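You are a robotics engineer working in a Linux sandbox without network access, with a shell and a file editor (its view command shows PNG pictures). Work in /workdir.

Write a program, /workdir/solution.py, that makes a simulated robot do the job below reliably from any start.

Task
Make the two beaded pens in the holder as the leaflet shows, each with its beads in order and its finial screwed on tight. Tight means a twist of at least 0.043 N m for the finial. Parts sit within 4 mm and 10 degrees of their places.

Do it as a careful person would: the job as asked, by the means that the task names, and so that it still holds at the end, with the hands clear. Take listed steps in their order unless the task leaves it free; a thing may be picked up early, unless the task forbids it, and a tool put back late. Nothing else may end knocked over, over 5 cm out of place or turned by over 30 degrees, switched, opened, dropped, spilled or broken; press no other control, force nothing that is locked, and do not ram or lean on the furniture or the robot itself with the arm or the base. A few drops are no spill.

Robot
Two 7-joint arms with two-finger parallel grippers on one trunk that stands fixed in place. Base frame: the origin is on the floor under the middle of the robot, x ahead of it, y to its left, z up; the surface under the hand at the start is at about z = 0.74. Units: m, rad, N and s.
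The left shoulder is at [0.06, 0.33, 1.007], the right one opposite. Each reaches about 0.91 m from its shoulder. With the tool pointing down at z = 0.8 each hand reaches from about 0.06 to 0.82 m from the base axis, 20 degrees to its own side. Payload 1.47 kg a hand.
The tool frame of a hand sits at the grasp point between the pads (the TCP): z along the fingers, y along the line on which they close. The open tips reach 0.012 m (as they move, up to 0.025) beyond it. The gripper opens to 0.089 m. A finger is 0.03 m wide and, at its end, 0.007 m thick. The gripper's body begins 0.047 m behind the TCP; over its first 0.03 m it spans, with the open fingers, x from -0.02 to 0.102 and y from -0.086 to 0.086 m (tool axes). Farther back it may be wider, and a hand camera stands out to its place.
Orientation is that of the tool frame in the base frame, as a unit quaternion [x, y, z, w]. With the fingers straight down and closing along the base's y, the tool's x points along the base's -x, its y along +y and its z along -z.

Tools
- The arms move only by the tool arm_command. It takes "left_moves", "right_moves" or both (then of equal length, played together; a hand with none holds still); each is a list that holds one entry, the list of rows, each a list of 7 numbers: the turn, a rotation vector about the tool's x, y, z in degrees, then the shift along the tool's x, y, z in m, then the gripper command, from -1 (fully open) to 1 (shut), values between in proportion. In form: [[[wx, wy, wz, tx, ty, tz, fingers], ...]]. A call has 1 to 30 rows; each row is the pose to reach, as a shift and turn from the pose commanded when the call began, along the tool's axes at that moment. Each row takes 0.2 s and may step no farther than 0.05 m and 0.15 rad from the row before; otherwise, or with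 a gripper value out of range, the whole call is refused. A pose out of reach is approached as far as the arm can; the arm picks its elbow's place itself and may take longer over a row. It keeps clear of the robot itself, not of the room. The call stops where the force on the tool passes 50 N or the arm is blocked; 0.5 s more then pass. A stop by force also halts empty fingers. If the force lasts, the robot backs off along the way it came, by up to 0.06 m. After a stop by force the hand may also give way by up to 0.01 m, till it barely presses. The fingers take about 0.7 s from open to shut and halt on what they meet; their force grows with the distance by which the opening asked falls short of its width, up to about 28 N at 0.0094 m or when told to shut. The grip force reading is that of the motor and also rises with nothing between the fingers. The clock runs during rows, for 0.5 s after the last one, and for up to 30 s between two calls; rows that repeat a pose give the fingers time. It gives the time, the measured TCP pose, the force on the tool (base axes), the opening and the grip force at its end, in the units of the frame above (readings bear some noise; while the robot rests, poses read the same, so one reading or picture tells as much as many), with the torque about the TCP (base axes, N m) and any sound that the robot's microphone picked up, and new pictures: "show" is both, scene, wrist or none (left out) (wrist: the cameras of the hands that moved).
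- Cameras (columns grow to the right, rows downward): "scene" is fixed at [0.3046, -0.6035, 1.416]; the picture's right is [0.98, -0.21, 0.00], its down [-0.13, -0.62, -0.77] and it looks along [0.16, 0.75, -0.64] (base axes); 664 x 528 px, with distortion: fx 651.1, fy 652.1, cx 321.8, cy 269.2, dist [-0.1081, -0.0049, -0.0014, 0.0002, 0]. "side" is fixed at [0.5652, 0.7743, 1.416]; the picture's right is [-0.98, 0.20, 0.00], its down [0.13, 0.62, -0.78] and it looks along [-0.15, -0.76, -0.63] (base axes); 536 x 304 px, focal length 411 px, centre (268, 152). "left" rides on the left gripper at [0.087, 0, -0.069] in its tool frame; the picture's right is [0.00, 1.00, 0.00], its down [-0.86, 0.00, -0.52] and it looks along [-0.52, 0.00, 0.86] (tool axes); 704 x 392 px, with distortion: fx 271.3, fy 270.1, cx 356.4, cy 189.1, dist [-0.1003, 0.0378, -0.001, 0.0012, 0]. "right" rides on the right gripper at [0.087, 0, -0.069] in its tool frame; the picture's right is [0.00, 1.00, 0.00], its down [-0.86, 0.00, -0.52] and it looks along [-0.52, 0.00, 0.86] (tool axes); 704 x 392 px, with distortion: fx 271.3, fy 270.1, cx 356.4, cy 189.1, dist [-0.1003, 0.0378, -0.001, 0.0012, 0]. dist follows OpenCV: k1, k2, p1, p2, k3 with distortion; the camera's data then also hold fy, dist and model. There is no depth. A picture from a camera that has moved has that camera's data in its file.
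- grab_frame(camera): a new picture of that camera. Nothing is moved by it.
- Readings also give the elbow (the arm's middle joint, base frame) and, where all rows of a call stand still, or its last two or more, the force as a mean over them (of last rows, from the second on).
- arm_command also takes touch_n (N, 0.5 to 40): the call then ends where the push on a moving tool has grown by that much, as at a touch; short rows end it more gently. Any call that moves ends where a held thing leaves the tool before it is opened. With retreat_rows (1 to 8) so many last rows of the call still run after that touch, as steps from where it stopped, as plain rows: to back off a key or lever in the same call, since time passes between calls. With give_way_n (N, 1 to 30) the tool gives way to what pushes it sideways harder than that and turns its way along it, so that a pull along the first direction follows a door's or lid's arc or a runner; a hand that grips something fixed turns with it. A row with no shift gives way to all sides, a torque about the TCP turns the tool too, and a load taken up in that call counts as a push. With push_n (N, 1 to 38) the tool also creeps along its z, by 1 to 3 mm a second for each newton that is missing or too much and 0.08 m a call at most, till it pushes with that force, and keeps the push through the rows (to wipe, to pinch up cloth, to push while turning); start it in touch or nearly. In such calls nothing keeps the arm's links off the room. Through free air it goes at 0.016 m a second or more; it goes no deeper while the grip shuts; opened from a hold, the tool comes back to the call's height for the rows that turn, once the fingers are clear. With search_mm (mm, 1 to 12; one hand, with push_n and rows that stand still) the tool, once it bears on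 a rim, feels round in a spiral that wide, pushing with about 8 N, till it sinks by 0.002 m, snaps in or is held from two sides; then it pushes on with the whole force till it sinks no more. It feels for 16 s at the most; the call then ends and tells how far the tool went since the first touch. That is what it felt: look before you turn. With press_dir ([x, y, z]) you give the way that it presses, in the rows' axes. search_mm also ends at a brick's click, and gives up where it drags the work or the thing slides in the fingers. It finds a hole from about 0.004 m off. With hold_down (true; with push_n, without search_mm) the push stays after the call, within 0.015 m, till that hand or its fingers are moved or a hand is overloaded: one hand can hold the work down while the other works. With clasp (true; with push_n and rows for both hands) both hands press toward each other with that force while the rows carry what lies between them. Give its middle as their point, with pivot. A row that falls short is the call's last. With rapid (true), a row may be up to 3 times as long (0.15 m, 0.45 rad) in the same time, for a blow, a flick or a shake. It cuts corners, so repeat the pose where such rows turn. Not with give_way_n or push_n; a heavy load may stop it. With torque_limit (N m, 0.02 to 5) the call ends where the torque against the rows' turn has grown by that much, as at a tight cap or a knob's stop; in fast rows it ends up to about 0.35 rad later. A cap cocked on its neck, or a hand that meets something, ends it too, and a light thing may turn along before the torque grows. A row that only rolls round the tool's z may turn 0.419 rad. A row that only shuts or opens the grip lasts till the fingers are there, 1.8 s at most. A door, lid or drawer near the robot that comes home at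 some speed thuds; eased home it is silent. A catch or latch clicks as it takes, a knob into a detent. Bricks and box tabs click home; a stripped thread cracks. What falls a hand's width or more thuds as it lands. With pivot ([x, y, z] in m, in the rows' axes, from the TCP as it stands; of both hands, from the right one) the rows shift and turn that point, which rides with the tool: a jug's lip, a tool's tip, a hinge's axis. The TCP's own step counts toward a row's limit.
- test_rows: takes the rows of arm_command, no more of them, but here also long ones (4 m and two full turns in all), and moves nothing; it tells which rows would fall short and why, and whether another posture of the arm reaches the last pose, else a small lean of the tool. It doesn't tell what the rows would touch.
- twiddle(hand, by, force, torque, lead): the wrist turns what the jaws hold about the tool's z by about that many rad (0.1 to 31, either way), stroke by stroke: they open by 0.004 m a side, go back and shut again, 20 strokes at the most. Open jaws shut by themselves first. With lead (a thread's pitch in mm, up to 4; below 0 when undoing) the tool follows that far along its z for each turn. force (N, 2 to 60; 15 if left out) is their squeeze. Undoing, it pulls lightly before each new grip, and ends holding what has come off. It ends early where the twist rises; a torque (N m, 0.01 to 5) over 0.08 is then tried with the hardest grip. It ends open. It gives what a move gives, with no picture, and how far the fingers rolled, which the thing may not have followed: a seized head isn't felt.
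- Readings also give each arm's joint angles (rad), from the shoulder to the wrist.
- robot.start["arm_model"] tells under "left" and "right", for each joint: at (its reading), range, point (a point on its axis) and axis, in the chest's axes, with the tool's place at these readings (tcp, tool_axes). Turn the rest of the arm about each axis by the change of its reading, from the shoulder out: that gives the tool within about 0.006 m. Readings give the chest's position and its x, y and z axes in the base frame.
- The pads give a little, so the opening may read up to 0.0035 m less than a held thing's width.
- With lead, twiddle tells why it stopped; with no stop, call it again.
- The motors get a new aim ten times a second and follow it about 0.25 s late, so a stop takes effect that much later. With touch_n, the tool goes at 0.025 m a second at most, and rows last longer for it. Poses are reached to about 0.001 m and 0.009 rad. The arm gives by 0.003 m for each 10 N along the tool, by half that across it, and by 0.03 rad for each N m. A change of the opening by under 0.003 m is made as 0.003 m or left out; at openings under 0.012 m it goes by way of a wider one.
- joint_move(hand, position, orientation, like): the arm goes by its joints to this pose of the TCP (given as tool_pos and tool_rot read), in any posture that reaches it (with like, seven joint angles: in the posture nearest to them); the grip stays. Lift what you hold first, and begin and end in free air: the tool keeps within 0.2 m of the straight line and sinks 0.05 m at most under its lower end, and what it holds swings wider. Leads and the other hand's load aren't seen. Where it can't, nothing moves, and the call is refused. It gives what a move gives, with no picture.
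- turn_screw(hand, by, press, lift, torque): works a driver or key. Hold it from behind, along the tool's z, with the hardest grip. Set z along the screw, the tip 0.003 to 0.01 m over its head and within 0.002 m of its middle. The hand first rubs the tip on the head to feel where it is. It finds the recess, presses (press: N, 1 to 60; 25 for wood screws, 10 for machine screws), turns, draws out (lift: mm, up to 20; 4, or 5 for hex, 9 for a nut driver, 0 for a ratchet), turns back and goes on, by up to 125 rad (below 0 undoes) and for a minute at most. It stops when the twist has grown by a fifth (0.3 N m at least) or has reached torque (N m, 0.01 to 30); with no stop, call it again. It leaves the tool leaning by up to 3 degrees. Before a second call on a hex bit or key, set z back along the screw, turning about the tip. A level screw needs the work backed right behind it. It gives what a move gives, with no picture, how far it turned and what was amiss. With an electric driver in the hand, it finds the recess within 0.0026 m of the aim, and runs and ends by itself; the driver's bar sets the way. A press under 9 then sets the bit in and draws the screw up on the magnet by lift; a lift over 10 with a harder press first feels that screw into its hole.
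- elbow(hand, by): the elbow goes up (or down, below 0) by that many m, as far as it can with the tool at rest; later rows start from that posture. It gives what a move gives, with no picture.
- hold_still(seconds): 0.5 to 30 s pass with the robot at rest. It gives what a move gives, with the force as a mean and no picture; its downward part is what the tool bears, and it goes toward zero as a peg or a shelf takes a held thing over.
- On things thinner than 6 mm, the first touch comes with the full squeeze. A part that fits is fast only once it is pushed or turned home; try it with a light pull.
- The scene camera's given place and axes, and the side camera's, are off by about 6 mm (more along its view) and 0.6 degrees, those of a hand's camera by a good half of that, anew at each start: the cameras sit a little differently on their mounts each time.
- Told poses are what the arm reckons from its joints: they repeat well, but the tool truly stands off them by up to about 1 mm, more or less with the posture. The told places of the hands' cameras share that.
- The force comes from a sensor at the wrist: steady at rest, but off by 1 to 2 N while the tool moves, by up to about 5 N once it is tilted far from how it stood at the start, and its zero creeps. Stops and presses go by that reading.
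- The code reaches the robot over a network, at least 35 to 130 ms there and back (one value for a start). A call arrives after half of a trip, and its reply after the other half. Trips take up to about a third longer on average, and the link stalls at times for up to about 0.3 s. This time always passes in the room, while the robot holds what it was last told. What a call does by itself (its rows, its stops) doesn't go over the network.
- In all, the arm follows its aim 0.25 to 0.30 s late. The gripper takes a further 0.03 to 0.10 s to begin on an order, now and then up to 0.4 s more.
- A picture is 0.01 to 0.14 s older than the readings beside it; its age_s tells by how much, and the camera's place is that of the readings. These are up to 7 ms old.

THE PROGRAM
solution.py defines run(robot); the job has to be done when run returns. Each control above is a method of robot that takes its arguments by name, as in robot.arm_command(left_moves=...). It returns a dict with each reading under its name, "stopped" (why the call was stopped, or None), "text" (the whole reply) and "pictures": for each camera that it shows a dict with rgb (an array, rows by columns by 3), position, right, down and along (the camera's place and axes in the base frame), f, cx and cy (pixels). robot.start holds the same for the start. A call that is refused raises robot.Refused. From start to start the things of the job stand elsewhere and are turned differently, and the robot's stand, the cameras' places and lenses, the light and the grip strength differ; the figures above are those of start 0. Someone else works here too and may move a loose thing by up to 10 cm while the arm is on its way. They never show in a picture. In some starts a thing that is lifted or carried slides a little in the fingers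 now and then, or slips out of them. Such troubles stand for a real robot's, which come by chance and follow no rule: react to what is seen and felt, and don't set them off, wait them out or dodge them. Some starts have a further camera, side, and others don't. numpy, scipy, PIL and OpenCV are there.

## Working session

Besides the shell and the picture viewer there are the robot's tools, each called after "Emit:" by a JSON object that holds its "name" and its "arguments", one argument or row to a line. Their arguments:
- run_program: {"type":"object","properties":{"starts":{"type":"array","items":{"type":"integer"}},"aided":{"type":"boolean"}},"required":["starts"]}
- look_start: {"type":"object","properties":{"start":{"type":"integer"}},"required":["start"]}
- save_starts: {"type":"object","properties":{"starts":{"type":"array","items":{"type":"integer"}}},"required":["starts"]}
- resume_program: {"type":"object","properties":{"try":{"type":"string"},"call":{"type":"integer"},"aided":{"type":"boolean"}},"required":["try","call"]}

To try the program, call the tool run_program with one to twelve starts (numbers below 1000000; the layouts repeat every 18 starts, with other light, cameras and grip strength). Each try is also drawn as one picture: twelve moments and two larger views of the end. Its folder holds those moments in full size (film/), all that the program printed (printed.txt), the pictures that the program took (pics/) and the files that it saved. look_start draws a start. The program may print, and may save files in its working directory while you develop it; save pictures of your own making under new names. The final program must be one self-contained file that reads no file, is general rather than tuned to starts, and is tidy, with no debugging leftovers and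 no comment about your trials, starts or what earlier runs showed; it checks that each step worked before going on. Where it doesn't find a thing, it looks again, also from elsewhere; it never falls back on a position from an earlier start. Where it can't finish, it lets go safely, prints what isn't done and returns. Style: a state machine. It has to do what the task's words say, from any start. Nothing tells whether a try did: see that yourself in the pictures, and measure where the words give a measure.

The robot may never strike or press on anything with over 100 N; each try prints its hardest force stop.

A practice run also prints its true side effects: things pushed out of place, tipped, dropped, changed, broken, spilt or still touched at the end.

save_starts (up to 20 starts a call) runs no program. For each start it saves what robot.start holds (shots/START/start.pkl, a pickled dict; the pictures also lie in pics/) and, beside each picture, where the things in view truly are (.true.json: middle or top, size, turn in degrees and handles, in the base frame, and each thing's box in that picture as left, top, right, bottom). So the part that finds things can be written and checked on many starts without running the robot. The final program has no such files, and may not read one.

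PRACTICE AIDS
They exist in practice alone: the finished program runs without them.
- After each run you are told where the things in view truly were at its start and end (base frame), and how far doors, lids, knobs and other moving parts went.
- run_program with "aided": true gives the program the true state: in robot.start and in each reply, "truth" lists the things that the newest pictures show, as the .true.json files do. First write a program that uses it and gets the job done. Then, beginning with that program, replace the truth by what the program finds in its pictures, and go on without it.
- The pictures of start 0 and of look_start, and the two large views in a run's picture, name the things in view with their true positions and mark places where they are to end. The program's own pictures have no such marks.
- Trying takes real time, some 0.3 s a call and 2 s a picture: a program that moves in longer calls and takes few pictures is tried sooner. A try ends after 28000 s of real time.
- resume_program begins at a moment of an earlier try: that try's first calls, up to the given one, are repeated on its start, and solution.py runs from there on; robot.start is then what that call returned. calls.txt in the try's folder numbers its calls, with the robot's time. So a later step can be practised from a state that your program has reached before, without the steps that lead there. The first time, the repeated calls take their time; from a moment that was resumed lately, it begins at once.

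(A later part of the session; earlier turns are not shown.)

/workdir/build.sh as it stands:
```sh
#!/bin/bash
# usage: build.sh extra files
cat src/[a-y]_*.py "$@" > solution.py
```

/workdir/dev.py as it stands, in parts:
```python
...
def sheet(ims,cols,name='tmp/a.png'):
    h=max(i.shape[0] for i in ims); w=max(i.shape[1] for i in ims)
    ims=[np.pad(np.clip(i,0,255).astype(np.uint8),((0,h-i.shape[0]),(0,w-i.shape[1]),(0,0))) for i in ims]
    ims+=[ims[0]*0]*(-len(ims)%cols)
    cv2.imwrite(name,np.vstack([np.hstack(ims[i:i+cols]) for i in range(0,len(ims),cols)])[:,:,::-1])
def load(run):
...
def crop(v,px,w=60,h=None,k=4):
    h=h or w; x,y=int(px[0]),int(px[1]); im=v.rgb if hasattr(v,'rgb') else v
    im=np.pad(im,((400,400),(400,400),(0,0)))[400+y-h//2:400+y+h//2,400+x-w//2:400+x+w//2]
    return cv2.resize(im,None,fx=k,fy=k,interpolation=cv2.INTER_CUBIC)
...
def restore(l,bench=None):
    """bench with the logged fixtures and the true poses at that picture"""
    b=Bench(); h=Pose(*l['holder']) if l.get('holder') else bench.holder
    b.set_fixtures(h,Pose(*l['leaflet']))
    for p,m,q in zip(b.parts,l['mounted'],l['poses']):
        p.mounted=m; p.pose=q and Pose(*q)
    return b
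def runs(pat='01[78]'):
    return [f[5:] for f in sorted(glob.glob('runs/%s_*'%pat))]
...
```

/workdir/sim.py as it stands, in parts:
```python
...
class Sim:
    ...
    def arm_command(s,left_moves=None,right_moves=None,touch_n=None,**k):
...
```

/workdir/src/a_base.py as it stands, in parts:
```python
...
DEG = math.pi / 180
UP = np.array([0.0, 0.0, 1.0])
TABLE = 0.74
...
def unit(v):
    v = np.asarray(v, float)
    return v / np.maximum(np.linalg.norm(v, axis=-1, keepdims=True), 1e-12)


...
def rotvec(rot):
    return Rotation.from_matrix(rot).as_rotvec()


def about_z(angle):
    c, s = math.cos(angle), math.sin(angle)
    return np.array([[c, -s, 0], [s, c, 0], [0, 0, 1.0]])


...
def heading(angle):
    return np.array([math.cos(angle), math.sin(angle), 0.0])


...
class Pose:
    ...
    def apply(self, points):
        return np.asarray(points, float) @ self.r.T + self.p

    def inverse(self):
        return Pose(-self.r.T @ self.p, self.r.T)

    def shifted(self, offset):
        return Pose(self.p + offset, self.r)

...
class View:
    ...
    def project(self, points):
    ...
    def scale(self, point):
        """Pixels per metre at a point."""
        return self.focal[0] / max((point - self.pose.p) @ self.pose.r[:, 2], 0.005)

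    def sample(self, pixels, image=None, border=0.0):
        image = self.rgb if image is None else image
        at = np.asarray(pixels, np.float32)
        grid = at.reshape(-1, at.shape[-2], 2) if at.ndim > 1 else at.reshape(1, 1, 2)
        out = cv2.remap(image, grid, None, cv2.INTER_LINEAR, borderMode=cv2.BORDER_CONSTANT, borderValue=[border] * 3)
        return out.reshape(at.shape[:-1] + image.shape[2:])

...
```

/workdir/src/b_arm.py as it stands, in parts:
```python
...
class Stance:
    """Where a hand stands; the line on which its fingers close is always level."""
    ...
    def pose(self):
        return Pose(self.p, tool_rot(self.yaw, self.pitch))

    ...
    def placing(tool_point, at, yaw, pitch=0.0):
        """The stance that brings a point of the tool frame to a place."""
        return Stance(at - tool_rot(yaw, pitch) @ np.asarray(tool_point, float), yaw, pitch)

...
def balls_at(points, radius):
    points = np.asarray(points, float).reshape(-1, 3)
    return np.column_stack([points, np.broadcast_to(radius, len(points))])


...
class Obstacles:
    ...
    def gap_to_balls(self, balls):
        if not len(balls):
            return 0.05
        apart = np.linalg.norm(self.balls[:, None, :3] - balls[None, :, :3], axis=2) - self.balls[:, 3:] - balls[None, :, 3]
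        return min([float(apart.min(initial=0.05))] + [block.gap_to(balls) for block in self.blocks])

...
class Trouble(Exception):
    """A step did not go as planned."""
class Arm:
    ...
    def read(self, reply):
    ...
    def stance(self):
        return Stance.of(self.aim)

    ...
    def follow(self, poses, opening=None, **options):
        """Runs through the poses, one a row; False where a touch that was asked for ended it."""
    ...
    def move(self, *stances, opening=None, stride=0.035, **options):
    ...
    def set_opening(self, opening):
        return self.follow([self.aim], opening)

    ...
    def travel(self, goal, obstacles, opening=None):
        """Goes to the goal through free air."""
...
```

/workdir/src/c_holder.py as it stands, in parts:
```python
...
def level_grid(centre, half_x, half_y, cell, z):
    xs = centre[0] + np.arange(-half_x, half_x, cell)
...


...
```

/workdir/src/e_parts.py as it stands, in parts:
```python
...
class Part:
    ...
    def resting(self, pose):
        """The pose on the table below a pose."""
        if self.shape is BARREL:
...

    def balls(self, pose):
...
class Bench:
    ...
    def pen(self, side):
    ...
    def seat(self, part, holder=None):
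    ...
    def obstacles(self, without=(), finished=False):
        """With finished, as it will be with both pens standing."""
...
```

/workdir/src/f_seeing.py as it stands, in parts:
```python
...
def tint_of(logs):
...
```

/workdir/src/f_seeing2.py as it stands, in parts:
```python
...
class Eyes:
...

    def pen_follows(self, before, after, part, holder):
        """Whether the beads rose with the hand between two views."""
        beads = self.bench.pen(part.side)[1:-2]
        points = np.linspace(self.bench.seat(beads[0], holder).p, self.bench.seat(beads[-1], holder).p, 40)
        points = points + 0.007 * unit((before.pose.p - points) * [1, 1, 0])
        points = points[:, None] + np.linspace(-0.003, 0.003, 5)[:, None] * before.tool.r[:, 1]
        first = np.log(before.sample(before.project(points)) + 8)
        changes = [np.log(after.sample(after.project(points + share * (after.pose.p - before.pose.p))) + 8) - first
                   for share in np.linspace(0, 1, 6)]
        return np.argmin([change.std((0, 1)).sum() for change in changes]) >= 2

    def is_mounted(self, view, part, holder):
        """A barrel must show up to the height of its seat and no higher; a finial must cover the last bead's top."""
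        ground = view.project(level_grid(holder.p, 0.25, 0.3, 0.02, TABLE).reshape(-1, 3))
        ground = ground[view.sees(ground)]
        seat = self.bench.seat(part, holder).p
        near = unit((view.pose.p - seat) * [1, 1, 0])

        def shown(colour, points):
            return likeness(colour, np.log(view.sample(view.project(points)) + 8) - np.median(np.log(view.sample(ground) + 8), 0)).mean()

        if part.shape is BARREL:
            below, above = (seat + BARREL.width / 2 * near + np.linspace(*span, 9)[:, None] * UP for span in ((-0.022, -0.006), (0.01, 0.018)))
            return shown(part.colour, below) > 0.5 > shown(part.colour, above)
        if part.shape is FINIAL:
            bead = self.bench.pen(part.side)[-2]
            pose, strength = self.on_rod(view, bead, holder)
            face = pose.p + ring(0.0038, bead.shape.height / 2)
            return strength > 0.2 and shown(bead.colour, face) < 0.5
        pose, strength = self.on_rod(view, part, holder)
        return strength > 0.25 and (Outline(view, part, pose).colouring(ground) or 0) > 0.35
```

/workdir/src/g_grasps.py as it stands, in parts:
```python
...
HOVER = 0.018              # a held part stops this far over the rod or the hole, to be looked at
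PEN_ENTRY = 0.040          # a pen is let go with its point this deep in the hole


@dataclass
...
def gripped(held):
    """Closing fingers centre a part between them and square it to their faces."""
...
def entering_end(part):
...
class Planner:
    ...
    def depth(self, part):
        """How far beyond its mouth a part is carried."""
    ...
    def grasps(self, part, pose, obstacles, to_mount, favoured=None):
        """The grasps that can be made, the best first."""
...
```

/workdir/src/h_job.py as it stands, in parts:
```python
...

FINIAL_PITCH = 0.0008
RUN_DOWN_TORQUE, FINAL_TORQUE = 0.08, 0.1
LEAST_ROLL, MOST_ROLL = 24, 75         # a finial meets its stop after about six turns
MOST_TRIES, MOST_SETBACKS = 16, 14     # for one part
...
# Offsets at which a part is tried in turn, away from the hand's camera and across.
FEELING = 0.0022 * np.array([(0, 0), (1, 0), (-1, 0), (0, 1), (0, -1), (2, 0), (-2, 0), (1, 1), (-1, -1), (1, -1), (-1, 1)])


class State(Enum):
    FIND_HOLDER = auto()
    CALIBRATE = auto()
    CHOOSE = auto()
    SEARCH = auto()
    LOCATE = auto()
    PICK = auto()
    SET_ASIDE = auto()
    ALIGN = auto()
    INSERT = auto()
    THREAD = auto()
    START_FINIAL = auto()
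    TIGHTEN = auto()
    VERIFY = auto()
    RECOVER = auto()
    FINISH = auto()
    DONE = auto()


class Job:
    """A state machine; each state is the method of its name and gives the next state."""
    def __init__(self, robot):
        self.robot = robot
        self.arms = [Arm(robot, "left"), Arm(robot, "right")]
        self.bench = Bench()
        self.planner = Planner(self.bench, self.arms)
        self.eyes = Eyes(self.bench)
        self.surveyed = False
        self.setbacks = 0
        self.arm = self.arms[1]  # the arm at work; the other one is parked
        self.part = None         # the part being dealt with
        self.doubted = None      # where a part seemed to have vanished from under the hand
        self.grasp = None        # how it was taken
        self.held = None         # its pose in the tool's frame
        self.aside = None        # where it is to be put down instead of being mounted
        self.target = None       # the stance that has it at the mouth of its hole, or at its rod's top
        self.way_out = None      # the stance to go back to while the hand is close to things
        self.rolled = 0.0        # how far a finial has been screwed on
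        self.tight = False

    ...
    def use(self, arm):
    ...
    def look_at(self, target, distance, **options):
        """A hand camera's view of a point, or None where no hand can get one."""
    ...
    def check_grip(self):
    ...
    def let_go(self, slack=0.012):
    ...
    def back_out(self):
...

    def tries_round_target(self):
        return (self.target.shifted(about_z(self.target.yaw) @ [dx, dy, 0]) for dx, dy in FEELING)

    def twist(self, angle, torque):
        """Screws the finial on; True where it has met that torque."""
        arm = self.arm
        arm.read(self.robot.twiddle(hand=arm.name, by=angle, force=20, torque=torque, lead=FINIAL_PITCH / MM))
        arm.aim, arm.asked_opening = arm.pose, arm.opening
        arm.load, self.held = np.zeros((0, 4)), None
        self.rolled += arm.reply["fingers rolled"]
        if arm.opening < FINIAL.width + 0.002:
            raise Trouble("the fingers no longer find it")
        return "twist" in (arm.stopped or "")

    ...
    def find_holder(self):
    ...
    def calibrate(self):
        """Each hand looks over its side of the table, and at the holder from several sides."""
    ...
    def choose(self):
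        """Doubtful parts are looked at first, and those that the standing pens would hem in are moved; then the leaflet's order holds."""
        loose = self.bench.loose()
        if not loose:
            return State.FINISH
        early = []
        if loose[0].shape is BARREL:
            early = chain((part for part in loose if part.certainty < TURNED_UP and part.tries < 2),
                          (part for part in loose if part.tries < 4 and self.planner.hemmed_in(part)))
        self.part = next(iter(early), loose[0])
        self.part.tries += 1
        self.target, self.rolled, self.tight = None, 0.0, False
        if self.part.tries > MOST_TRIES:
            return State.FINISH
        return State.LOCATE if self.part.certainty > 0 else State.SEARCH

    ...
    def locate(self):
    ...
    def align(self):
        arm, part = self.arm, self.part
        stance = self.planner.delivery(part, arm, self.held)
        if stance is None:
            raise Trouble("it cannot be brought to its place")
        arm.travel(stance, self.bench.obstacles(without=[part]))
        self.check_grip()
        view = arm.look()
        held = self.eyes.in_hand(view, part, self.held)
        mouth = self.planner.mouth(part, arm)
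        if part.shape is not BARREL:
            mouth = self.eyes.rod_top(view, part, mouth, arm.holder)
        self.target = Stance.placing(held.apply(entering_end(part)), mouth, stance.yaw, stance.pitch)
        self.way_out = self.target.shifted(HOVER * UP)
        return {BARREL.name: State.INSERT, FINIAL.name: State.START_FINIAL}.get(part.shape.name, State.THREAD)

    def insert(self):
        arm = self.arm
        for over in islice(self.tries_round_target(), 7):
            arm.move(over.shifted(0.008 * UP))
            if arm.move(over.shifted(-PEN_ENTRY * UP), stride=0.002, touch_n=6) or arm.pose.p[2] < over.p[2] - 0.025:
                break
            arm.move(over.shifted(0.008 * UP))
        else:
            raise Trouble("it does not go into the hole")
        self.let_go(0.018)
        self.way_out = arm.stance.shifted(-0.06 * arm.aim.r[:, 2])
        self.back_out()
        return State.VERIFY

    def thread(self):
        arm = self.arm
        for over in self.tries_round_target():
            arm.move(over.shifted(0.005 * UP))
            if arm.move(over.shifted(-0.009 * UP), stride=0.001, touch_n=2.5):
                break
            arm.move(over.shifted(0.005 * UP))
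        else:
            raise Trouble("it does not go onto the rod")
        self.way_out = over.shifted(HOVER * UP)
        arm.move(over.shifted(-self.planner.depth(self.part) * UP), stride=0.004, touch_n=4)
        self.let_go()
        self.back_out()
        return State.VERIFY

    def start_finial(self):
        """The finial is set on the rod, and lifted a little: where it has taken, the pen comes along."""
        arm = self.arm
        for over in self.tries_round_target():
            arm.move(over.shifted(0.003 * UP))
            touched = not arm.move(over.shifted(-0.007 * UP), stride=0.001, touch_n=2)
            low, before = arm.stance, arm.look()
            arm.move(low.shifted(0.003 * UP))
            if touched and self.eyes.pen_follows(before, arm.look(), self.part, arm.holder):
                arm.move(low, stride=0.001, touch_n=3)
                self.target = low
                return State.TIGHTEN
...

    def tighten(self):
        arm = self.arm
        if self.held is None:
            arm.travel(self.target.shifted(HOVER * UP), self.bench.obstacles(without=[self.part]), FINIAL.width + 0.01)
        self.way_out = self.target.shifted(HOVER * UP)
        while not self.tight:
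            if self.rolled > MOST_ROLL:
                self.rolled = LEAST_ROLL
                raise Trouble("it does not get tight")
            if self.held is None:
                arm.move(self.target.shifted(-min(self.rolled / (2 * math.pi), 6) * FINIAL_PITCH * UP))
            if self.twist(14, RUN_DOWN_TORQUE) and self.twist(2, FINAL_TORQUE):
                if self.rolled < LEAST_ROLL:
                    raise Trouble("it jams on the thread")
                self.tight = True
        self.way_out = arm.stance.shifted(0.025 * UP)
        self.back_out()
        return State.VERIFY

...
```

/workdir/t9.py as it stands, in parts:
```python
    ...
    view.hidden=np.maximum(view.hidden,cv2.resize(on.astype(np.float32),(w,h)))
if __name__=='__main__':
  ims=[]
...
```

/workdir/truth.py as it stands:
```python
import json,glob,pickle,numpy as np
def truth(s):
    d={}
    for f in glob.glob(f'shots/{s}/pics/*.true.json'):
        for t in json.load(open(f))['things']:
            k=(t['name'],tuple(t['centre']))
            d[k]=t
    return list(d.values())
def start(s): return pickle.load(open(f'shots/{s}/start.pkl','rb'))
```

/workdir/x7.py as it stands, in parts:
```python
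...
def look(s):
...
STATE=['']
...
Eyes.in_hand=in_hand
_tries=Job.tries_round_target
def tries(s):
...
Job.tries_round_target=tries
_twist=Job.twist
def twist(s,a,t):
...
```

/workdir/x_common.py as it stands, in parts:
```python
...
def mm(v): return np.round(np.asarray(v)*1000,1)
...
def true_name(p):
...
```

View /workdir/tmp/a.png

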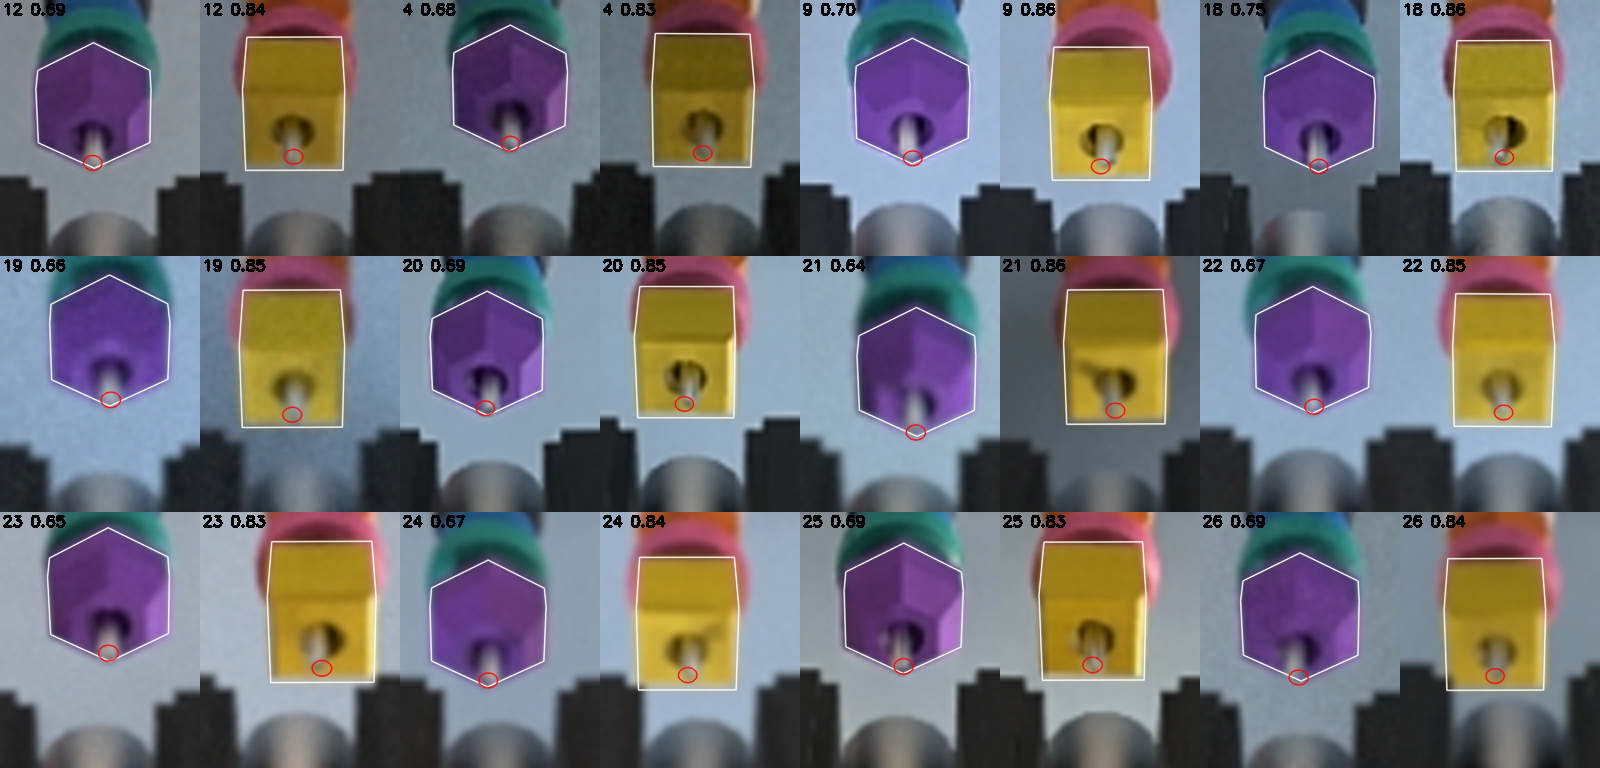

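```bash
cd /workdir && cat > ed.py <<'E'
def sub(f,a,b):
    f='src/'+f; s=open(f).read(); assert s.count(a)==1,(f,a,s.count(a)); open(f,'w').write(s.replace(a,b))
def between(f,a,b,new):
    """replace from marker a up to (not including) marker b"""
    f='src/'+f; s=open(f).read(); assert s.count(a)==1,(f,a,s.count(a)); i=s.index(a); j=s.index(b,i+1) if b else len(s); open(f,'w').write(s[:i]+new+s[j:])
E
python - <<'E'
from ed import *
H='h_job.py'
between(H,'FEELING = ','\n\nclass State','''FEELING = 0.002 * np.array([(0, 0), (1, 0), (-1, 0), (0, 0), (0, 1), (0, -1), (2, 0), (-2, 0), (1, 1), (-1, -1), (1, -1), (-1, 1)])
''')
between(H,'    def tries_round_target','    def twist','''    def missed(self, complaint):
        self.back_out()
        self.misses += 1
        if self.misses == len(FEELING):
            raise Trouble(complaint)
        return State.ALIGN

''')
sub(H,'''        self.way_out = None      # the''','''        self.misses = 0          # how often it has failed to enter there
        self.way_out = None      # the''')
sub(H,'self.target, self.rolled, self.tight = None, 0.0, False','self.target, self.misses, self.rolled, self.tight = None, 0, 0.0, False')
sub(H,'''        self.target = Stance.placing(held.apply(entering_end(part)), mouth, stance.yaw, stance.pitch)
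''','''        aim = mouth + about_z(stance.yaw) @ [*FEELING[self.misses], 0]
        self.target = Stance.placing(held.apply(entering_end(part)), aim, stance.yaw, stance.pitch)
''')
between(H,'    def insert(self)','    def tighten','''    def insert(self):
        arm, target = self.arm, self.target
        arm.move(target.shifted(0.008 * UP))
        arm.move(target.shifted(-PEN_ENTRY * UP), stride=0.002, touch_n=6)
        if arm.pose.p[2] > target.p[2] - PEN_CAUGHT:
            return self.missed("it does not go into the hole")
        self.let_go(0.018)
        self.way_out = arm.stance.shifted(-0.06 * arm.aim.r[:, 2])
        self.back_out()
        return State.VERIFY

    def thread(self):
        arm, target = self.arm, self.target
        arm.move(target.shifted(0.005 * UP))
        if not arm.move(target.shifted(-0.009 * UP), stride=0.001, touch_n=2.5):
            return self.missed("it does not go onto the rod")
        arm.move(target.shifted(-self.planner.depth(self.part) * UP), stride=0.004, touch_n=4)
        self.let_go()
        self.back_out()
        return State.VERIFY

    def start_finial(self):
        """The finial is set on the rod, turned a little and lifted: where its thread has taken, the pen comes along."""
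        arm = self.arm
        arm.move(self.target.shifted(0.003 * UP))
        if arm.move(self.target.shifted(-0.007 * UP), stride=0.001, touch_n=2):
            return self.missed("it does not meet the rod")
        low = arm.stance
        started = Stance.placing(self.held.p, low.pose.apply(self.held.p), low.yaw - FIRST_TURN)
        arm.move(started)
        before = arm.look()
        arm.move(started.shifted(0.014 * UP), stride=0.004)
        if not self.eyes.pen_follows(before, arm.look(), self.part, arm.holder):
            return self.missed("it does not take on the rod")
        arm.move(started.shifted(0.003 * UP), stride=0.004, touch_n=3)
        arm.move(started, stride=0.001, touch_n=3)
        self.target, self.rolled = low, FIRST_TURN
        return State.TIGHTEN

''')
sub(H,'FINIAL_PITCH = 0.0008\n','FINIAL_PITCH = 0.0008\nFIRST_TURN = 1.2                       # made before the fingers first let go of a finial\n')
sub('g_grasps.py','''PEN_ENTRY = 0.040          # a pen is let go with its point this deep in the hole
''','''PEN_ENTRY = 0.040          # a pen is let go with its point this deep in the hole
PEN_CAUGHT = 0.025         # from this depth on it slides home by its own weight
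''')
between('f_seeing2.py','    def pen_follows','    def is_mounted','''    def pen_follows(self, before, after, part, holder):
        """Whether the beads rose with the hand between two views."""
        beads = self.bench.pen(part.side)[2:-1]
        points = np.linspace(self.bench.seat(beads[0], holder).p, self.bench.seat(beads[-1], holder).p, 40)
        points = points + 0.007 * unit((before.pose.p - points) * [1, 1, 0])
        points = points[:, None] + np.linspace(-0.004, 0.004, 5)[:, None] * before.tool.r[:, 1]
        first = tint_of(np.log(before.sample(before.project(points)) + 8))
        shares = np.linspace(-0.3, 1.3, 17)
        changes = [tint_of(np.log(after.sample(after.project(points + share * (after.pose.p - before.pose.p))) + 8)) - first
                   for share in shares]
        return shares[np.argmin([np.abs(change).mean() for change in changes])] > 0.65

''')
s=open('x7.py').read()
i=s.index('_tries=Job'); j=s.index('_twist=Job')
s=s[:i]+'''_missed=Job.missed
def missed(s,c):
    print('miss',s.misses,s.part,c[7:]); return _missed(s,c)
Job.missed=missed
'''+s[j:]
open('x7.py','w').write(s)
E
./build.sh x_common.py x7.py && python -c "import solution"; grep -n "tighten" -A22 src/h_job.py | sed -n 1,30p
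```

```text
319:    def tighten(self):
320-        arm = self.arm
321-        if self.held is None:
322-            arm.travel(self.target.shifted(HOVER * UP), self.bench.obstacles(without=[self.part]), FINIAL.width + 0.01)
323-        self.way_out = self.target.shifted(HOVER * UP)
324-        while not self.tight:
325-            if self.rolled > MOST_ROLL:
326-                self.rolled = LEAST_ROLL
327-                raise Trouble("it does not get tight")
328-            if self.held is None:
329-                arm.move(self.target.shifted(-min(self.rolled / (2 * math.pi), 6) * FINIAL_PITCH * UP))
330-            if self.twist(14, RUN_DOWN_TORQUE) and self.twist(2, FINAL_TORQUE):
331-                if self.rolled < LEAST_ROLL:
332-                    raise Trouble("it jams on the thread")
333-                self.tight = True
334-        self.way_out = arm.stance.shifted(0.025 * UP)
335-        self.back_out()
336-        return State.VERIFY
337-
338-    def verify(self):
339-        arm, part = self.arm, self.part
340-        seat = self.bench.seat(part, arm.holder).p
341-        part.pose, part.certainty = self.bench.seat(part), 0.0
```

```bash
cd /workdir && cat > x8.py <<'E'


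def main(J):
    """drop experiment"""
    import random
    rng=np.random.default_rng(int(abs(ROBOT.start['right_tool_pos'][0])*1e4))
    J.find_holder(); J.calibrate()
    b=J.bench
    def tr(part,near):
        c=[t for t in ROBOT.latest if t['name']==true_name(part)]
        c.sort(key=lambda t:np.linalg.norm(np.array(t['centre'])-near)); return c[0] if c else None
    for k,part in enumerate(b.parts[2:]):
        try:
            J.part=part
            if part.certainty==0 or J.locate() is not State.PICK: continue
            g=next(J.planner.grasps(part,part.pose,b.obstacles(without=[part]),True,J.arm),None)
            if g is None: continue
            J.use(g.arm); arm=g.arm
            arm.travel(g.above,b.obstacles(),g.opening); arm.move(g.stance,stride=0.004,touch_n=4); arm.set_opening(0); J.check_grip()
            held=gripped(arm.pose.inverse()@part.pose); arm.load=part.balls(held); arm.move(g.above)
            ob=b.obstacles(without=[part])
            spots=level_grid([0.5,-0.03],0.12,0.3,0.02,TABLE+0.008).reshape(-1,3)
            spots=[s for s in spots if arm.side*s[1]<0.1]
            spot=max(spots,key=lambda s:min(np.linalg.norm(s-p.pose.p) for p in b.parts if p is not part and p.pose)+min(0,ob.gap_to_balls(balls_at(s,0))-0.05)*3+rng.random()*0.01)
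            tipped=(k+int(rng.random()*2))%2
            off=spot-arm.kinematics.shoulder; yaw=math.atan2(off[1],off[0])+math.pi+rng.uniform(-1,1)
            h=rng.uniform(0.08,0.25) if not tipped else 0.08
            st=Stance.placing(held.p,spot+h*UP,yaw,rng.uniform(-55,-35)*DEG if tipped else 0)
            a=rng.uniform(0,6.3); d=heading(a)*0.035
            arm.travel(st.shifted(-d*3),ob)
            arm.follow([st.shifted(d*i).pose for i in (-2,-1,0,1)] ,opening=None) if False else None
            steps=[arm.aim.inverse()@st.shifted(d*i).pose for i in (-2,-1,0,1,2)]
            rows=[[*map(float,rotvec(s.r)/DEG),*map(float,s.p),f] for s,f in zip(steps,(1,0.3,0.3,0.3,0.3))]
            arm.read(ROBOT.arm_command(**{arm.name+'_moves':[rows]})); arm.aim=arm.pose; arm.asked_opening=0.031; arm.load=np.zeros((0,4))
            part.pose=part.resting(Pose(spot)); STATE[0]='dropped'
            J.look_at(spot+0.06*UP,0.22); t=tr(part,spot)
            print(part.colour,part.shape.name,'T' if tipped else 'N',round(h,2),t and (mm(np.array(t['centre'])-spot).round().tolist(),t['tilt'],t['yaw']))
            if t is None: part.certainty=0; continue
            c=np.array(t['centre']); part.pose=Pose(c)
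            if 15<t['tilt']<165:
                STATE[0]='tipped'
                J.look_at(c,0.2)
                for tb in (0,2,-2): J.look_at(c,0.15,pitches=(-5,10),turned_by=tb)
        except Trouble as e:
            print('trouble',part,e); J.arm.set_opening(0.03); J.arm.load=np.zeros((0,4))
E
sed -i 's/\[:1200\]/[:1500]/' x7.py; ./build.sh x_common.py x7.py x8.py && python -c "import solution"; python - <<'E'
import json,glob
f=glob.glob('/workdir/shots/0/pics/*scene*.true.json')+glob.glob('/workdir/shots/0/*scene*.true.json'); d=json.load(open(f[0])); print(str(d)[:700])
E
```

```text
{'time_s': 0.0, 'things': [{'name': 'pink pen barrel', 'centre': [0.42, 0.194, 0.745], 'size': [0.011, 0.011, 0.147], 'yaw': -129.0, 'tilt': 90, 'foot_top_z': [0.74, 0.751], 'box': [265, 252, 311, 305]}, {'name': 'red round bead', 'centre': [0.463, 0.089, 0.747], 'size': [0.015, 0.016, 0.014], 'yaw': 17.0, 'tilt': 0, 'foot_top_z': [0.74, 0.754], 'box': [324, 311, 335, 323]}, {'name': 'white disc bead', 'centre': [0.617, -0.054, 0.744], 'size': [0.018, 0.019, 0.008], 'yaw': 9.0, 'tilt': 0, 'foot_top_z': [0.74, 0.748], 'box': [452, 366, 467, 379]}, {'name': 'orange hexagon bead', 'centre': [0.476, 0.327, 0.747], 'size': [0.016, 0.019, 0.015], 'yaw': -93.0, 'tilt': 0, 'foot_top_z': [0.74, 0.755
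```

Emit:
{"name": "run_program", "arguments": {
  "starts": [1,2,5,8],
  "aided": true
}}

```text
start 1: the program ran to its end; ended at 447 s after 222 calls; force stops 0; side effects: none; picture: runs/021_start1/film.png
truly, at the start (base frame, m): pink pen barrel middle [0.584, 0.16, 0.745], turned -63.0 degrees; red round bead middle [0.694, -0.146, 0.747], turned -58.0 degrees; white disc bead middle [0.38, -0.005, 0.744], turned -42.0 degrees; orange hexagon bead middle [0.633, 0.052, 0.747], turned 42.0 degrees; pink disc bead middle [0.583, -0.167, 0.744], turned -121.0 degrees; yellow cube bead middle [0.476, -0.147, 0.747], turned 3.0 degrees; teal pen barrel middle [0.513, -0.246, 0.745], turned 109.0 degrees; green cube bead middle [0.469, 0.215, 0.747], turned -150.0 degrees; black disc bead middle [0.661, -0.057, 0.744], turned 127.0 degrees; blue round bead middle [0.681, 0.231, 0.747], turned 119.0 degrees; teal disc bead middle [0.617, -0.239, 0.744], turned -74.0 degrees; purple hexagon bead middle [0.464, 0.095, 0.747], turned 153.0 degrees; finial middle [0.517, 0.081, 0.748], turned -89.0 degrees; finial middle [0.585, -0.074, 0.748], turned -83.0 degrees
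truly, at the end (base frame, m): pink pen barrel middle [0.584, 0.16, 0.745], turned -63.0 degrees; red round bead middle [0.471, -0.191, 0.748], turned -47.0 degrees; white disc bead middle [0.426, 0.062, 0.744], turned -33.0 degrees; orange hexagon bead middle [0.323, -0.15, 0.748], turned -45.0 degrees; pink disc bead middle [0.37, -0.064, 0.744], turned -159.0 degrees; yellow cube bead middle [0.347, -0.304, 0.749], turned -88.0 degrees; teal pen barrel middle [0.513, -0.246, 0.745], turned 109.0 degrees; green cube bead middle [0.418, 0.326, 0.747], turned 172.0 degrees; black disc bead middle [0.326, -0.334, 0.744], turned -103.0 degrees; blue round bead middle [0.373, 0.135, 0.748], turned 150.0 degrees; teal disc bead middle [0.603, -0.291, 0.744], turned -125.0 degrees; purple hexagon bead middle [0.526, -0.378, 0.747], turned 154.0 degrees; finial middle [0.508, 0.169, 0.748], turned -85.0 degrees; finial middle [0.585, -0.074, 0.748], turned -64.0 degrees; leaflet middle [0.828, -0.02, 0.873], turned -92.0 degrees
green cube N 0.19 ([38.0, 76.0, -1.0], 90, 172.0) | red round N 0.09 ([91.0, 139.0, 0.0], 69, -47.0) | black disc T 0.08 ([-54.0, -4.0, -4.0], 180, -103.0) | white disc N 0.24 ([46.0, 92.0, -4.0], 0, -33.0) | blue round T 0.08 ([-7.0, -55.0, 0.0], 85, 150.0) | orange hexagon T 0.08 ([-57.0, -80.0, 0.0], 55, -45.0) | teal disc N 0.17 ([3.0, 39.0, -4.0], 0, -125.0) | pink disc N 0.16 ([-50.0, -14.0, -4.0], 180, -159.0) | purple hexagon T 0.08 ([86.0, -48.0, -1.0], 180, 154.0) | yellow cube T 0.08 ([-33.0, -54.0, 1.0], 45, -88.0) | trouble chrome finial (right pen) there is no clear way for the right hand | trouble chrome finial (left pen) the fingers stand at 0.0 mm

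start 2: the program ran to its end; ended at 401 s after 211 calls; force stops 0; side effects: none; picture: runs/021_start2/film.png
truly, at the start (base frame, m): pink pen barrel middle [0.47, 0.107, 0.745], turned -93.0 degrees; red round bead middle [0.613, -0.146, 0.747], turned 24.0 degrees; white disc bead middle [0.525, 0.023, 0.744], turned -54.0 degrees; orange hexagon bead middle [0.529, 0.116, 0.747], turned -71.0 degrees; pink disc bead middle [0.462, -0.348, 0.744], turned 7.0 degrees; yellow cube bead middle [0.343, -0.048, 0.747], turned -28.0 degrees; teal pen barrel middle [0.598, -0.309, 0.745], turned 52.0 degrees; green cube bead middle [0.549, 0.163, 0.747], turned -121.0 degrees; black disc bead middle [0.652, -0.022, 0.744], turned 44.0 degrees; blue round bead middle [0.372, -0.194, 0.747], turned 32.0 degrees; teal disc bead middle [0.432, -0.145, 0.744], turned 119.0 degrees; purple hexagon bead middle [0.415, 0.013, 0.747], turned -104.0 degrees; finial middle [0.61, -0.216, 0.748], turned 126.0 degrees; finial middle [0.468, -0.021, 0.748], turned -140.0 degrees
truly, at the end (base frame, m): pink pen barrel middle [0.47, 0.107, 0.745], turned -93.0 degrees; red round bead middle [0.517, -0.207, 0.748], turned 84.0 degrees; white disc bead middle [0.551, 0.025, 0.744], turned -159.0 degrees; orange hexagon bead middle [0.317, -0.256, 0.748], turned -132.0 degrees; pink disc bead middle [0.389, -0.168, 0.744], turned 12.0 degrees; yellow cube bead middle [0.285, -0.059, 0.747], turned -98.0 degrees; teal pen barrel middle [0.598, -0.309, 0.745], turned 52.0 degrees; green cube bead middle [0.285, 0.263, 0.747], turned 47.0 degrees; black disc bead middle [0.541, -0.07, 0.8], turned 48.0 degrees; blue round bead middle [0.365, -0.337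, 0.748], turned 84.0 degrees; teal disc bead middle [0.307, -0.217, 0.744], turned 41.0 degrees; purple hexagon bead middle [0.462, -0.302, 0.747], turned -176.0 degrees; finial middle [0.479, 0.006, 0.746], turned 33.0 degrees; finial middle [0.383, 0.103, 0.748], turned 95.0 degrees; leaflet middle [0.823, -0.109, 0.873], turned -84.0 degrees
green cube T 0.08 ([-95.0, 13.0, -1.0], 90, 47.0) | red round T 0.08 ([17.0, 43.0, 0.0], 74, 84.0) | black disc N 0.13 ([-59.0, -0.0, 52.0], 0, 48.0) | trouble white disc (left pen) there is no clear way for the right hand | blue round T 0.08 ([-15.0, -67.0, 0.0], 1, 84.0) | moved white disc (left pen) [27.  0.] 0.68 locate | orange hexagon T 0.08 ([-103.0, -6.0, 0.0], 125, -132.0) | gone black disc (right pen) locate | teal disc T 0.08 ([-93.0, -47.0, -4.0], 0, 41.0) | pink disc T 0.08 ([-11.0, -18.0, -4.0], 0, 12.0) | purple hexagon N 0.21 ([-18.0, 28.0, -1.0], 0, -176.0) | trouble yellow cube (left pen) there is no clear way for the right hand | moved black disc (right pen) [ 41. -17.] 0.45 locate | chrome finial N 0.23 ([3.0, 53.0, 0.0], 180, 95.0) | chrome finial N 0.16 ([19.0, 76.0, -2.0], 90, 33.0)

start 5: the program ran to its end; ended at 391 s after 197 calls; force stops 0; side effects: none; picture: runs/021_start5/film.png
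truly, at the start (base frame, m): pink pen barrel middle [0.522, 0.252, 0.745], turned -86.0 degrees; red round bead middle [0.621, 0.246, 0.747], turned 6.0 degrees; white disc bead middle [0.558, 0.083, 0.744], turned 96.0 degrees; orange hexagon bead middle [0.448, 0.047, 0.747], turned 120.0 degrees; pink disc bead middle [0.569, -0.155, 0.744], turned 77.0 degrees; yellow cube bead middle [0.643, -0.225, 0.747], turned 115.0 degrees; teal pen barrel middle [0.504, -0.198, 0.745], turned 88.0 degrees; green cube bead middle [0.687, -0.001, 0.747], turned 146.0 degrees; black disc bead middle [0.423, -0.01, 0.744], turned -20.0 degrees; blue round bead middle [0.662, 0.374, 0.747], turned 127.0 degrees; teal disc bead middle [0.425, -0.129, 0.744], turned -83.0 degrees; purple hexagon bead middle [0.598, -0.057, 0.747], turned -32.0 degrees; finial middle [0.617, 0.382, 0.748], turned -94.0 degrees; finial middle [0.604, 0.203, 0.748], turned 129.0 degrees
truly, at the end (base frame, m): pink pen barrel middle [0.522, 0.252, 0.745], turned -86.0 degrees; red round bead middle [0.411, 0.183, 0.748], turned -117.0 degrees; white disc bead middle [0.558, 0.083, 0.744], turned 96.0 degrees; orange hexagon bead middle [0.188, -0.162, 0.748], turned 106.0 degrees; pink disc bead middle [0.509, -0.033, 0.746], turned 59.0 degrees; yellow cube bead middle [0.642, -0.225, 0.747], turned 115.0 degrees; teal pen barrel middle [0.504, -0.198, 0.745], turned 88.0 degrees; green cube bead middle [0.449, -0.349, 0.747], turned -91.0 degrees; black disc bead middle [0.317, -0.033, 0.749], turned -131.0 degrees; blue round bead middle [0.662, 0.374, 0.748], turned 120.0 degrees; teal disc bead middle [0.402, -0.211, 0.744], turned 111.0 degrees; purple hexagon bead middle [0.556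, -0.056, 0.748], turned -174.0 degrees; finial middle [0.625, 0.398, 0.746], turned -14.0 degrees; finial middle [0.394, 0.036, 0.746], turned -69.0 degrees; notepad middle [0.805, 0.57, 0.744], turned -84.0 degrees; leaflet middle [0.842, 0.071, 0.873], turned -84.0 degrees
weak chrome finial (right pen) 0.26 | weak chrome finial (left pen) 0.22 | green cube N 0.15 ([69.0, -19.0, -1.0], 180, -91.0) | red round T 0.08 ([31.0, -7.0, 0.0], 91, -117.0) | moved teal disc (right pen) [ 0. -4.] 0.74 locate | black disc N 0.2 ([-63.0, -3.0, 1.0], 95, -131.0) | trouble blue round (right pen) there is no clear way for the left hand | orange hexagon N 0.2 ([-232.0, -212.0, 0.0], 55, 106.0) | moved teal disc (right pen) [0. 4.] 0.79 locate | teal disc N 0.17 ([-58.0, -161.0, -4.0], 180, 111.0) | pink disc N 0.08 ([49.0, 17.0, -2.0], 16, 59.0) | trouble purple hexagon (right pen) there is no clear way for the right hand | trouble yellow cube (left pen) there is no clear way for the right hand | chrome finial N 0.21 ([-26.0, -14.0, -2.0], 90, -69.0) | trouble chrome finial (left pen) there is no clear way for the left hand

start 8: the program ran to its end; ended at 271 s after 143 calls; force stops 0; side effects: none; picture: runs/021_start8/film.png
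truly, at the start (base frame, m): pink pen barrel middle [0.44, 0.202, 0.745], turned -84.0 degrees; red round bead middle [0.643, 0.212, 0.747], turned -40.0 degrees; white disc bead middle [0.725, 0.006, 0.744], turned 36.0 degrees; orange hexagon bead middle [0.523, 0.087, 0.747], turned -44.0 degrees; pink disc bead middle [0.639, 0.164, 0.744], turned 142.0 degrees; yellow cube bead middle [0.403, 0.014, 0.747], turned -26.0 degrees; teal pen barrel middle [0.569, -0.222, 0.745], turned 109.0 degrees; green cube bead middle [0.593, 0.133, 0.747], turned -110.0 degrees; black disc bead middle [0.608, -0.03, 0.744], turned 41.0 degrees; blue round bead middle [0.646, -0.102, 0.747], turned 167.0 degrees; teal disc bead middle [0.486, -0.089, 0.744], turned 66.0 degrees; purple hexagon bead middle [0.685, 0.225, 0.747], turned -13.0 degrees; finial middle [0.723, 0.148, 0.748], turned 27.0 degrees; finial middle [0.462, -0.188, 0.748], turned 20.0 degrees
truly, at the end (base frame, m): pink pen barrel middle [0.44, 0.202, 0.745], turned -84.0 degrees; red round bead middle [0.639, 0.198, 0.748], turned -12.0 degrees; white disc bead middle [0.725, 0.006, 0.744], turned 36.0 degrees; orange hexagon bead middle [0.718, -0.642, 0.747], turned 5.0 degrees; pink disc bead middle [0.639, 0.164, 0.744], turned 152.0 degrees; yellow cube bead middle [0.403, 0.014, 0.747], turned -26.0 degrees; teal pen barrel middle [0.569, -0.222, 0.745], turned 109.0 degrees; green cube bead middle [0.505, 0.202, 0.749], turned -35.0 degrees; black disc bead middle [0.608, -0.03, 0.744], turned 41.0 degrees; blue round bead middle [0.32, -0.302, 0.748], turned -135.0 degrees; teal disc bead middle [0.389, -0.272, 0.744], turned 117.0 degrees; purple hexagon bead middle [0.51, 0.062, 0.748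], turned -61.0 degrees; finial middle [0.723, 0.148, 0.748], turned 27.0 degrees; finial middle [0.462, -0.188, 0.748], turned 20.0 degrees; leaflet middle [0.902, 0.047, 0.873], turned -87.0 degrees
green cube T 0.08 ([-35.0, -48.0, 1.0], 45, -35.0) | trouble red round (left pen) there is no clear way for the left hand | blue round T 0.08 ([-60.0, 28.0, 0.0], 87, -135.0) | orange hexagon N 0.24 ([238.0, -312.0, -1.0], 0, 5.0) | teal disc T 0.08 ([-71.0, 58.0, -4.0], 180, 117.0) | moved red round (left pen) [ -4. -13.] 0.45 locate | trouble pink disc (left pen) there is no clear way for the left hand | trouble purple hexagon (right pen) there is no clear way for the left hand | trouble yellow cube (left pen) there is no clear way for the left hand | trouble chrome finial (right pen) there is no clear way for the left hand | trouble chrome finial (left pen) there is no clear way for the left hand
```

```bash
cd /workdir && grep -il "left the tool\|fingers stand\|slip" runs/0[01]*/printed.txt runs/0[01]*/out.txt 2>/dev/null; grep -h -B6 -A8 -i "left the tool\|fingers stand" runs/01[5-8]*/printed.txt runs/01[5-8]*/out.txt 2>/dev/null | cut -c1-260 | head -50
```

```text
runs/018_start8/printed.txt
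runs/018_start8/out.txt
   [arm_command stopped: stopped in row 7 (right hand): the held thing left the tool; the commanded pose is no | align, white disc (left pen): the right hand did not arrive (stopped in row 7 (right hand): the held thing lef | FOUND [0.661, -0.212, 0.744] 0 -13
--
   [joint_move] [-0.52 -0.62 -0.    2.41 -0.    1.35 -1.92]
   [joint_move] [-0.52 -0.62 -0.    2.41 -0.    1.35 -1.92]
   [joint_move] [ 0.32 -0.3   0.09  2.41 -0.52  0.66  1.05]
   [joint_move] [ 0.53 -0.1   0.12  2.21 -1.41  0.55  1.76]
   [joint_move] [-0.52 -0.62 -0.    2.41  0.    1.35 -1.92]
   [joint_move] [ 0.44 -0.09  0.02  2.21 -0.55  0.66  1.05]
   [arm_command stopped: stopped in row 7 (right hand): the held thing left the tool; the commanded pose is now the measured one]
align, white disc (left pen): the right hand did not arrive (stopped in row 7 (right hand): the held thing left the tool; the commanded pose is now the measured one)
FOUND [0.661, -0.212, 0.744] 0 -134.0
finial True [ 0.1 -0.1 -1.1] [-0.7 -0.4  0. ]
rolled 14.0 [-1.4 -1.3 -0.8] -1.44 None
rolled 28.0 [-1.2  1.  -3.4] -1.43 None
rolled 38.8 [-0.7  0.1 -5.1] -0.39 the twist at the wrist rose to the torque asked for
final 0.017 the twist at the wrist rose to the torque asked for
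finial True [ 0.3  0.4 -1. ] [-0.7  0.   0.6]
rolled 14.0 [ 0.6  1.5 -1. ] -1.44 None
```

```bash
cd /workdir && cat > t21.py <<'E'
from dev import *
def samples():
    out=[]
    for r in runs('021'):
        L=load(r)
        for k in range(2,14):
            ls=[l for l in L if l['part']==k and l['tag'] in('tipped','dropped')]
            if len(ls)<2: continue
            b=restore(ls[-1]); part=b.parts[k]; c=part.pose.p
            t=min([t for t in ls[-1]['truth'] if t['name']==true_name(part)],key=lambda t:np.linalg.norm(np.array(t['centre'])-c))
            out.append((r,b,part,t,[l['view'] for l in ls]))
    return out
if __name__=='__main__':
    ims=[]
    for r,b,part,t,V in samples():
        c=np.array(t['centre'])
        for v in (V[1:]+V)[:4]:
            w=int(0.03*v.scale(c)); im=cv2.resize(crop(v,v.project(c),w,w,1),(130,130),interpolation=cv2.INTER_CUBIC)
            im=np.clip(im,0,255).astype(np.uint8); cv2.putText(im,'%d'%t['tilt'],(2,12),0,0.4,(0,0,0),1); ims.append(im)
    sheet(ims,12)
E
python t21.py
```

```text
(no output)
```

View /workdir/tmp/a.png

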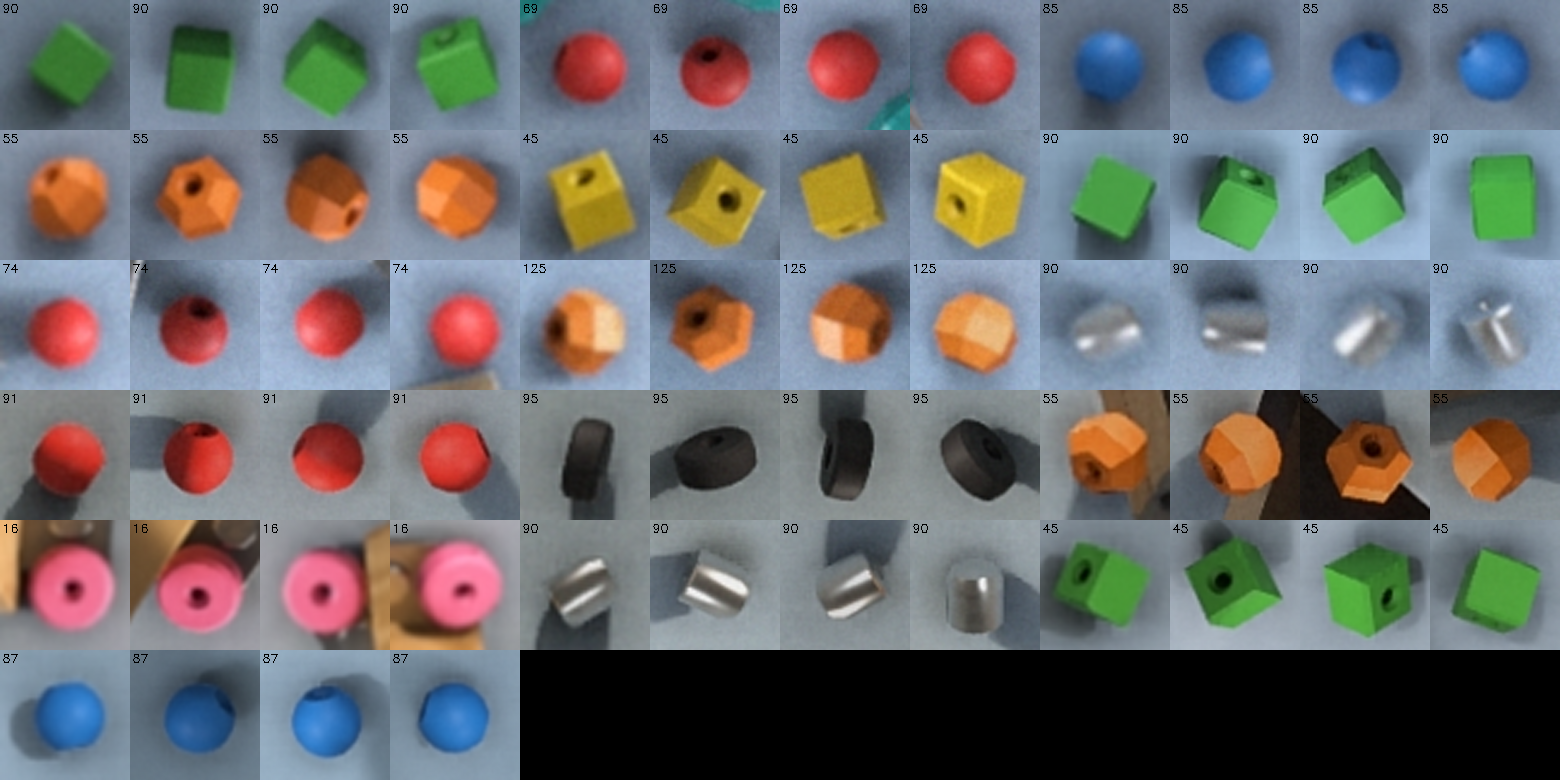

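```bash
cd /workdir && ./build.sh x_common.py x7.py
```

```text
(no output)
```

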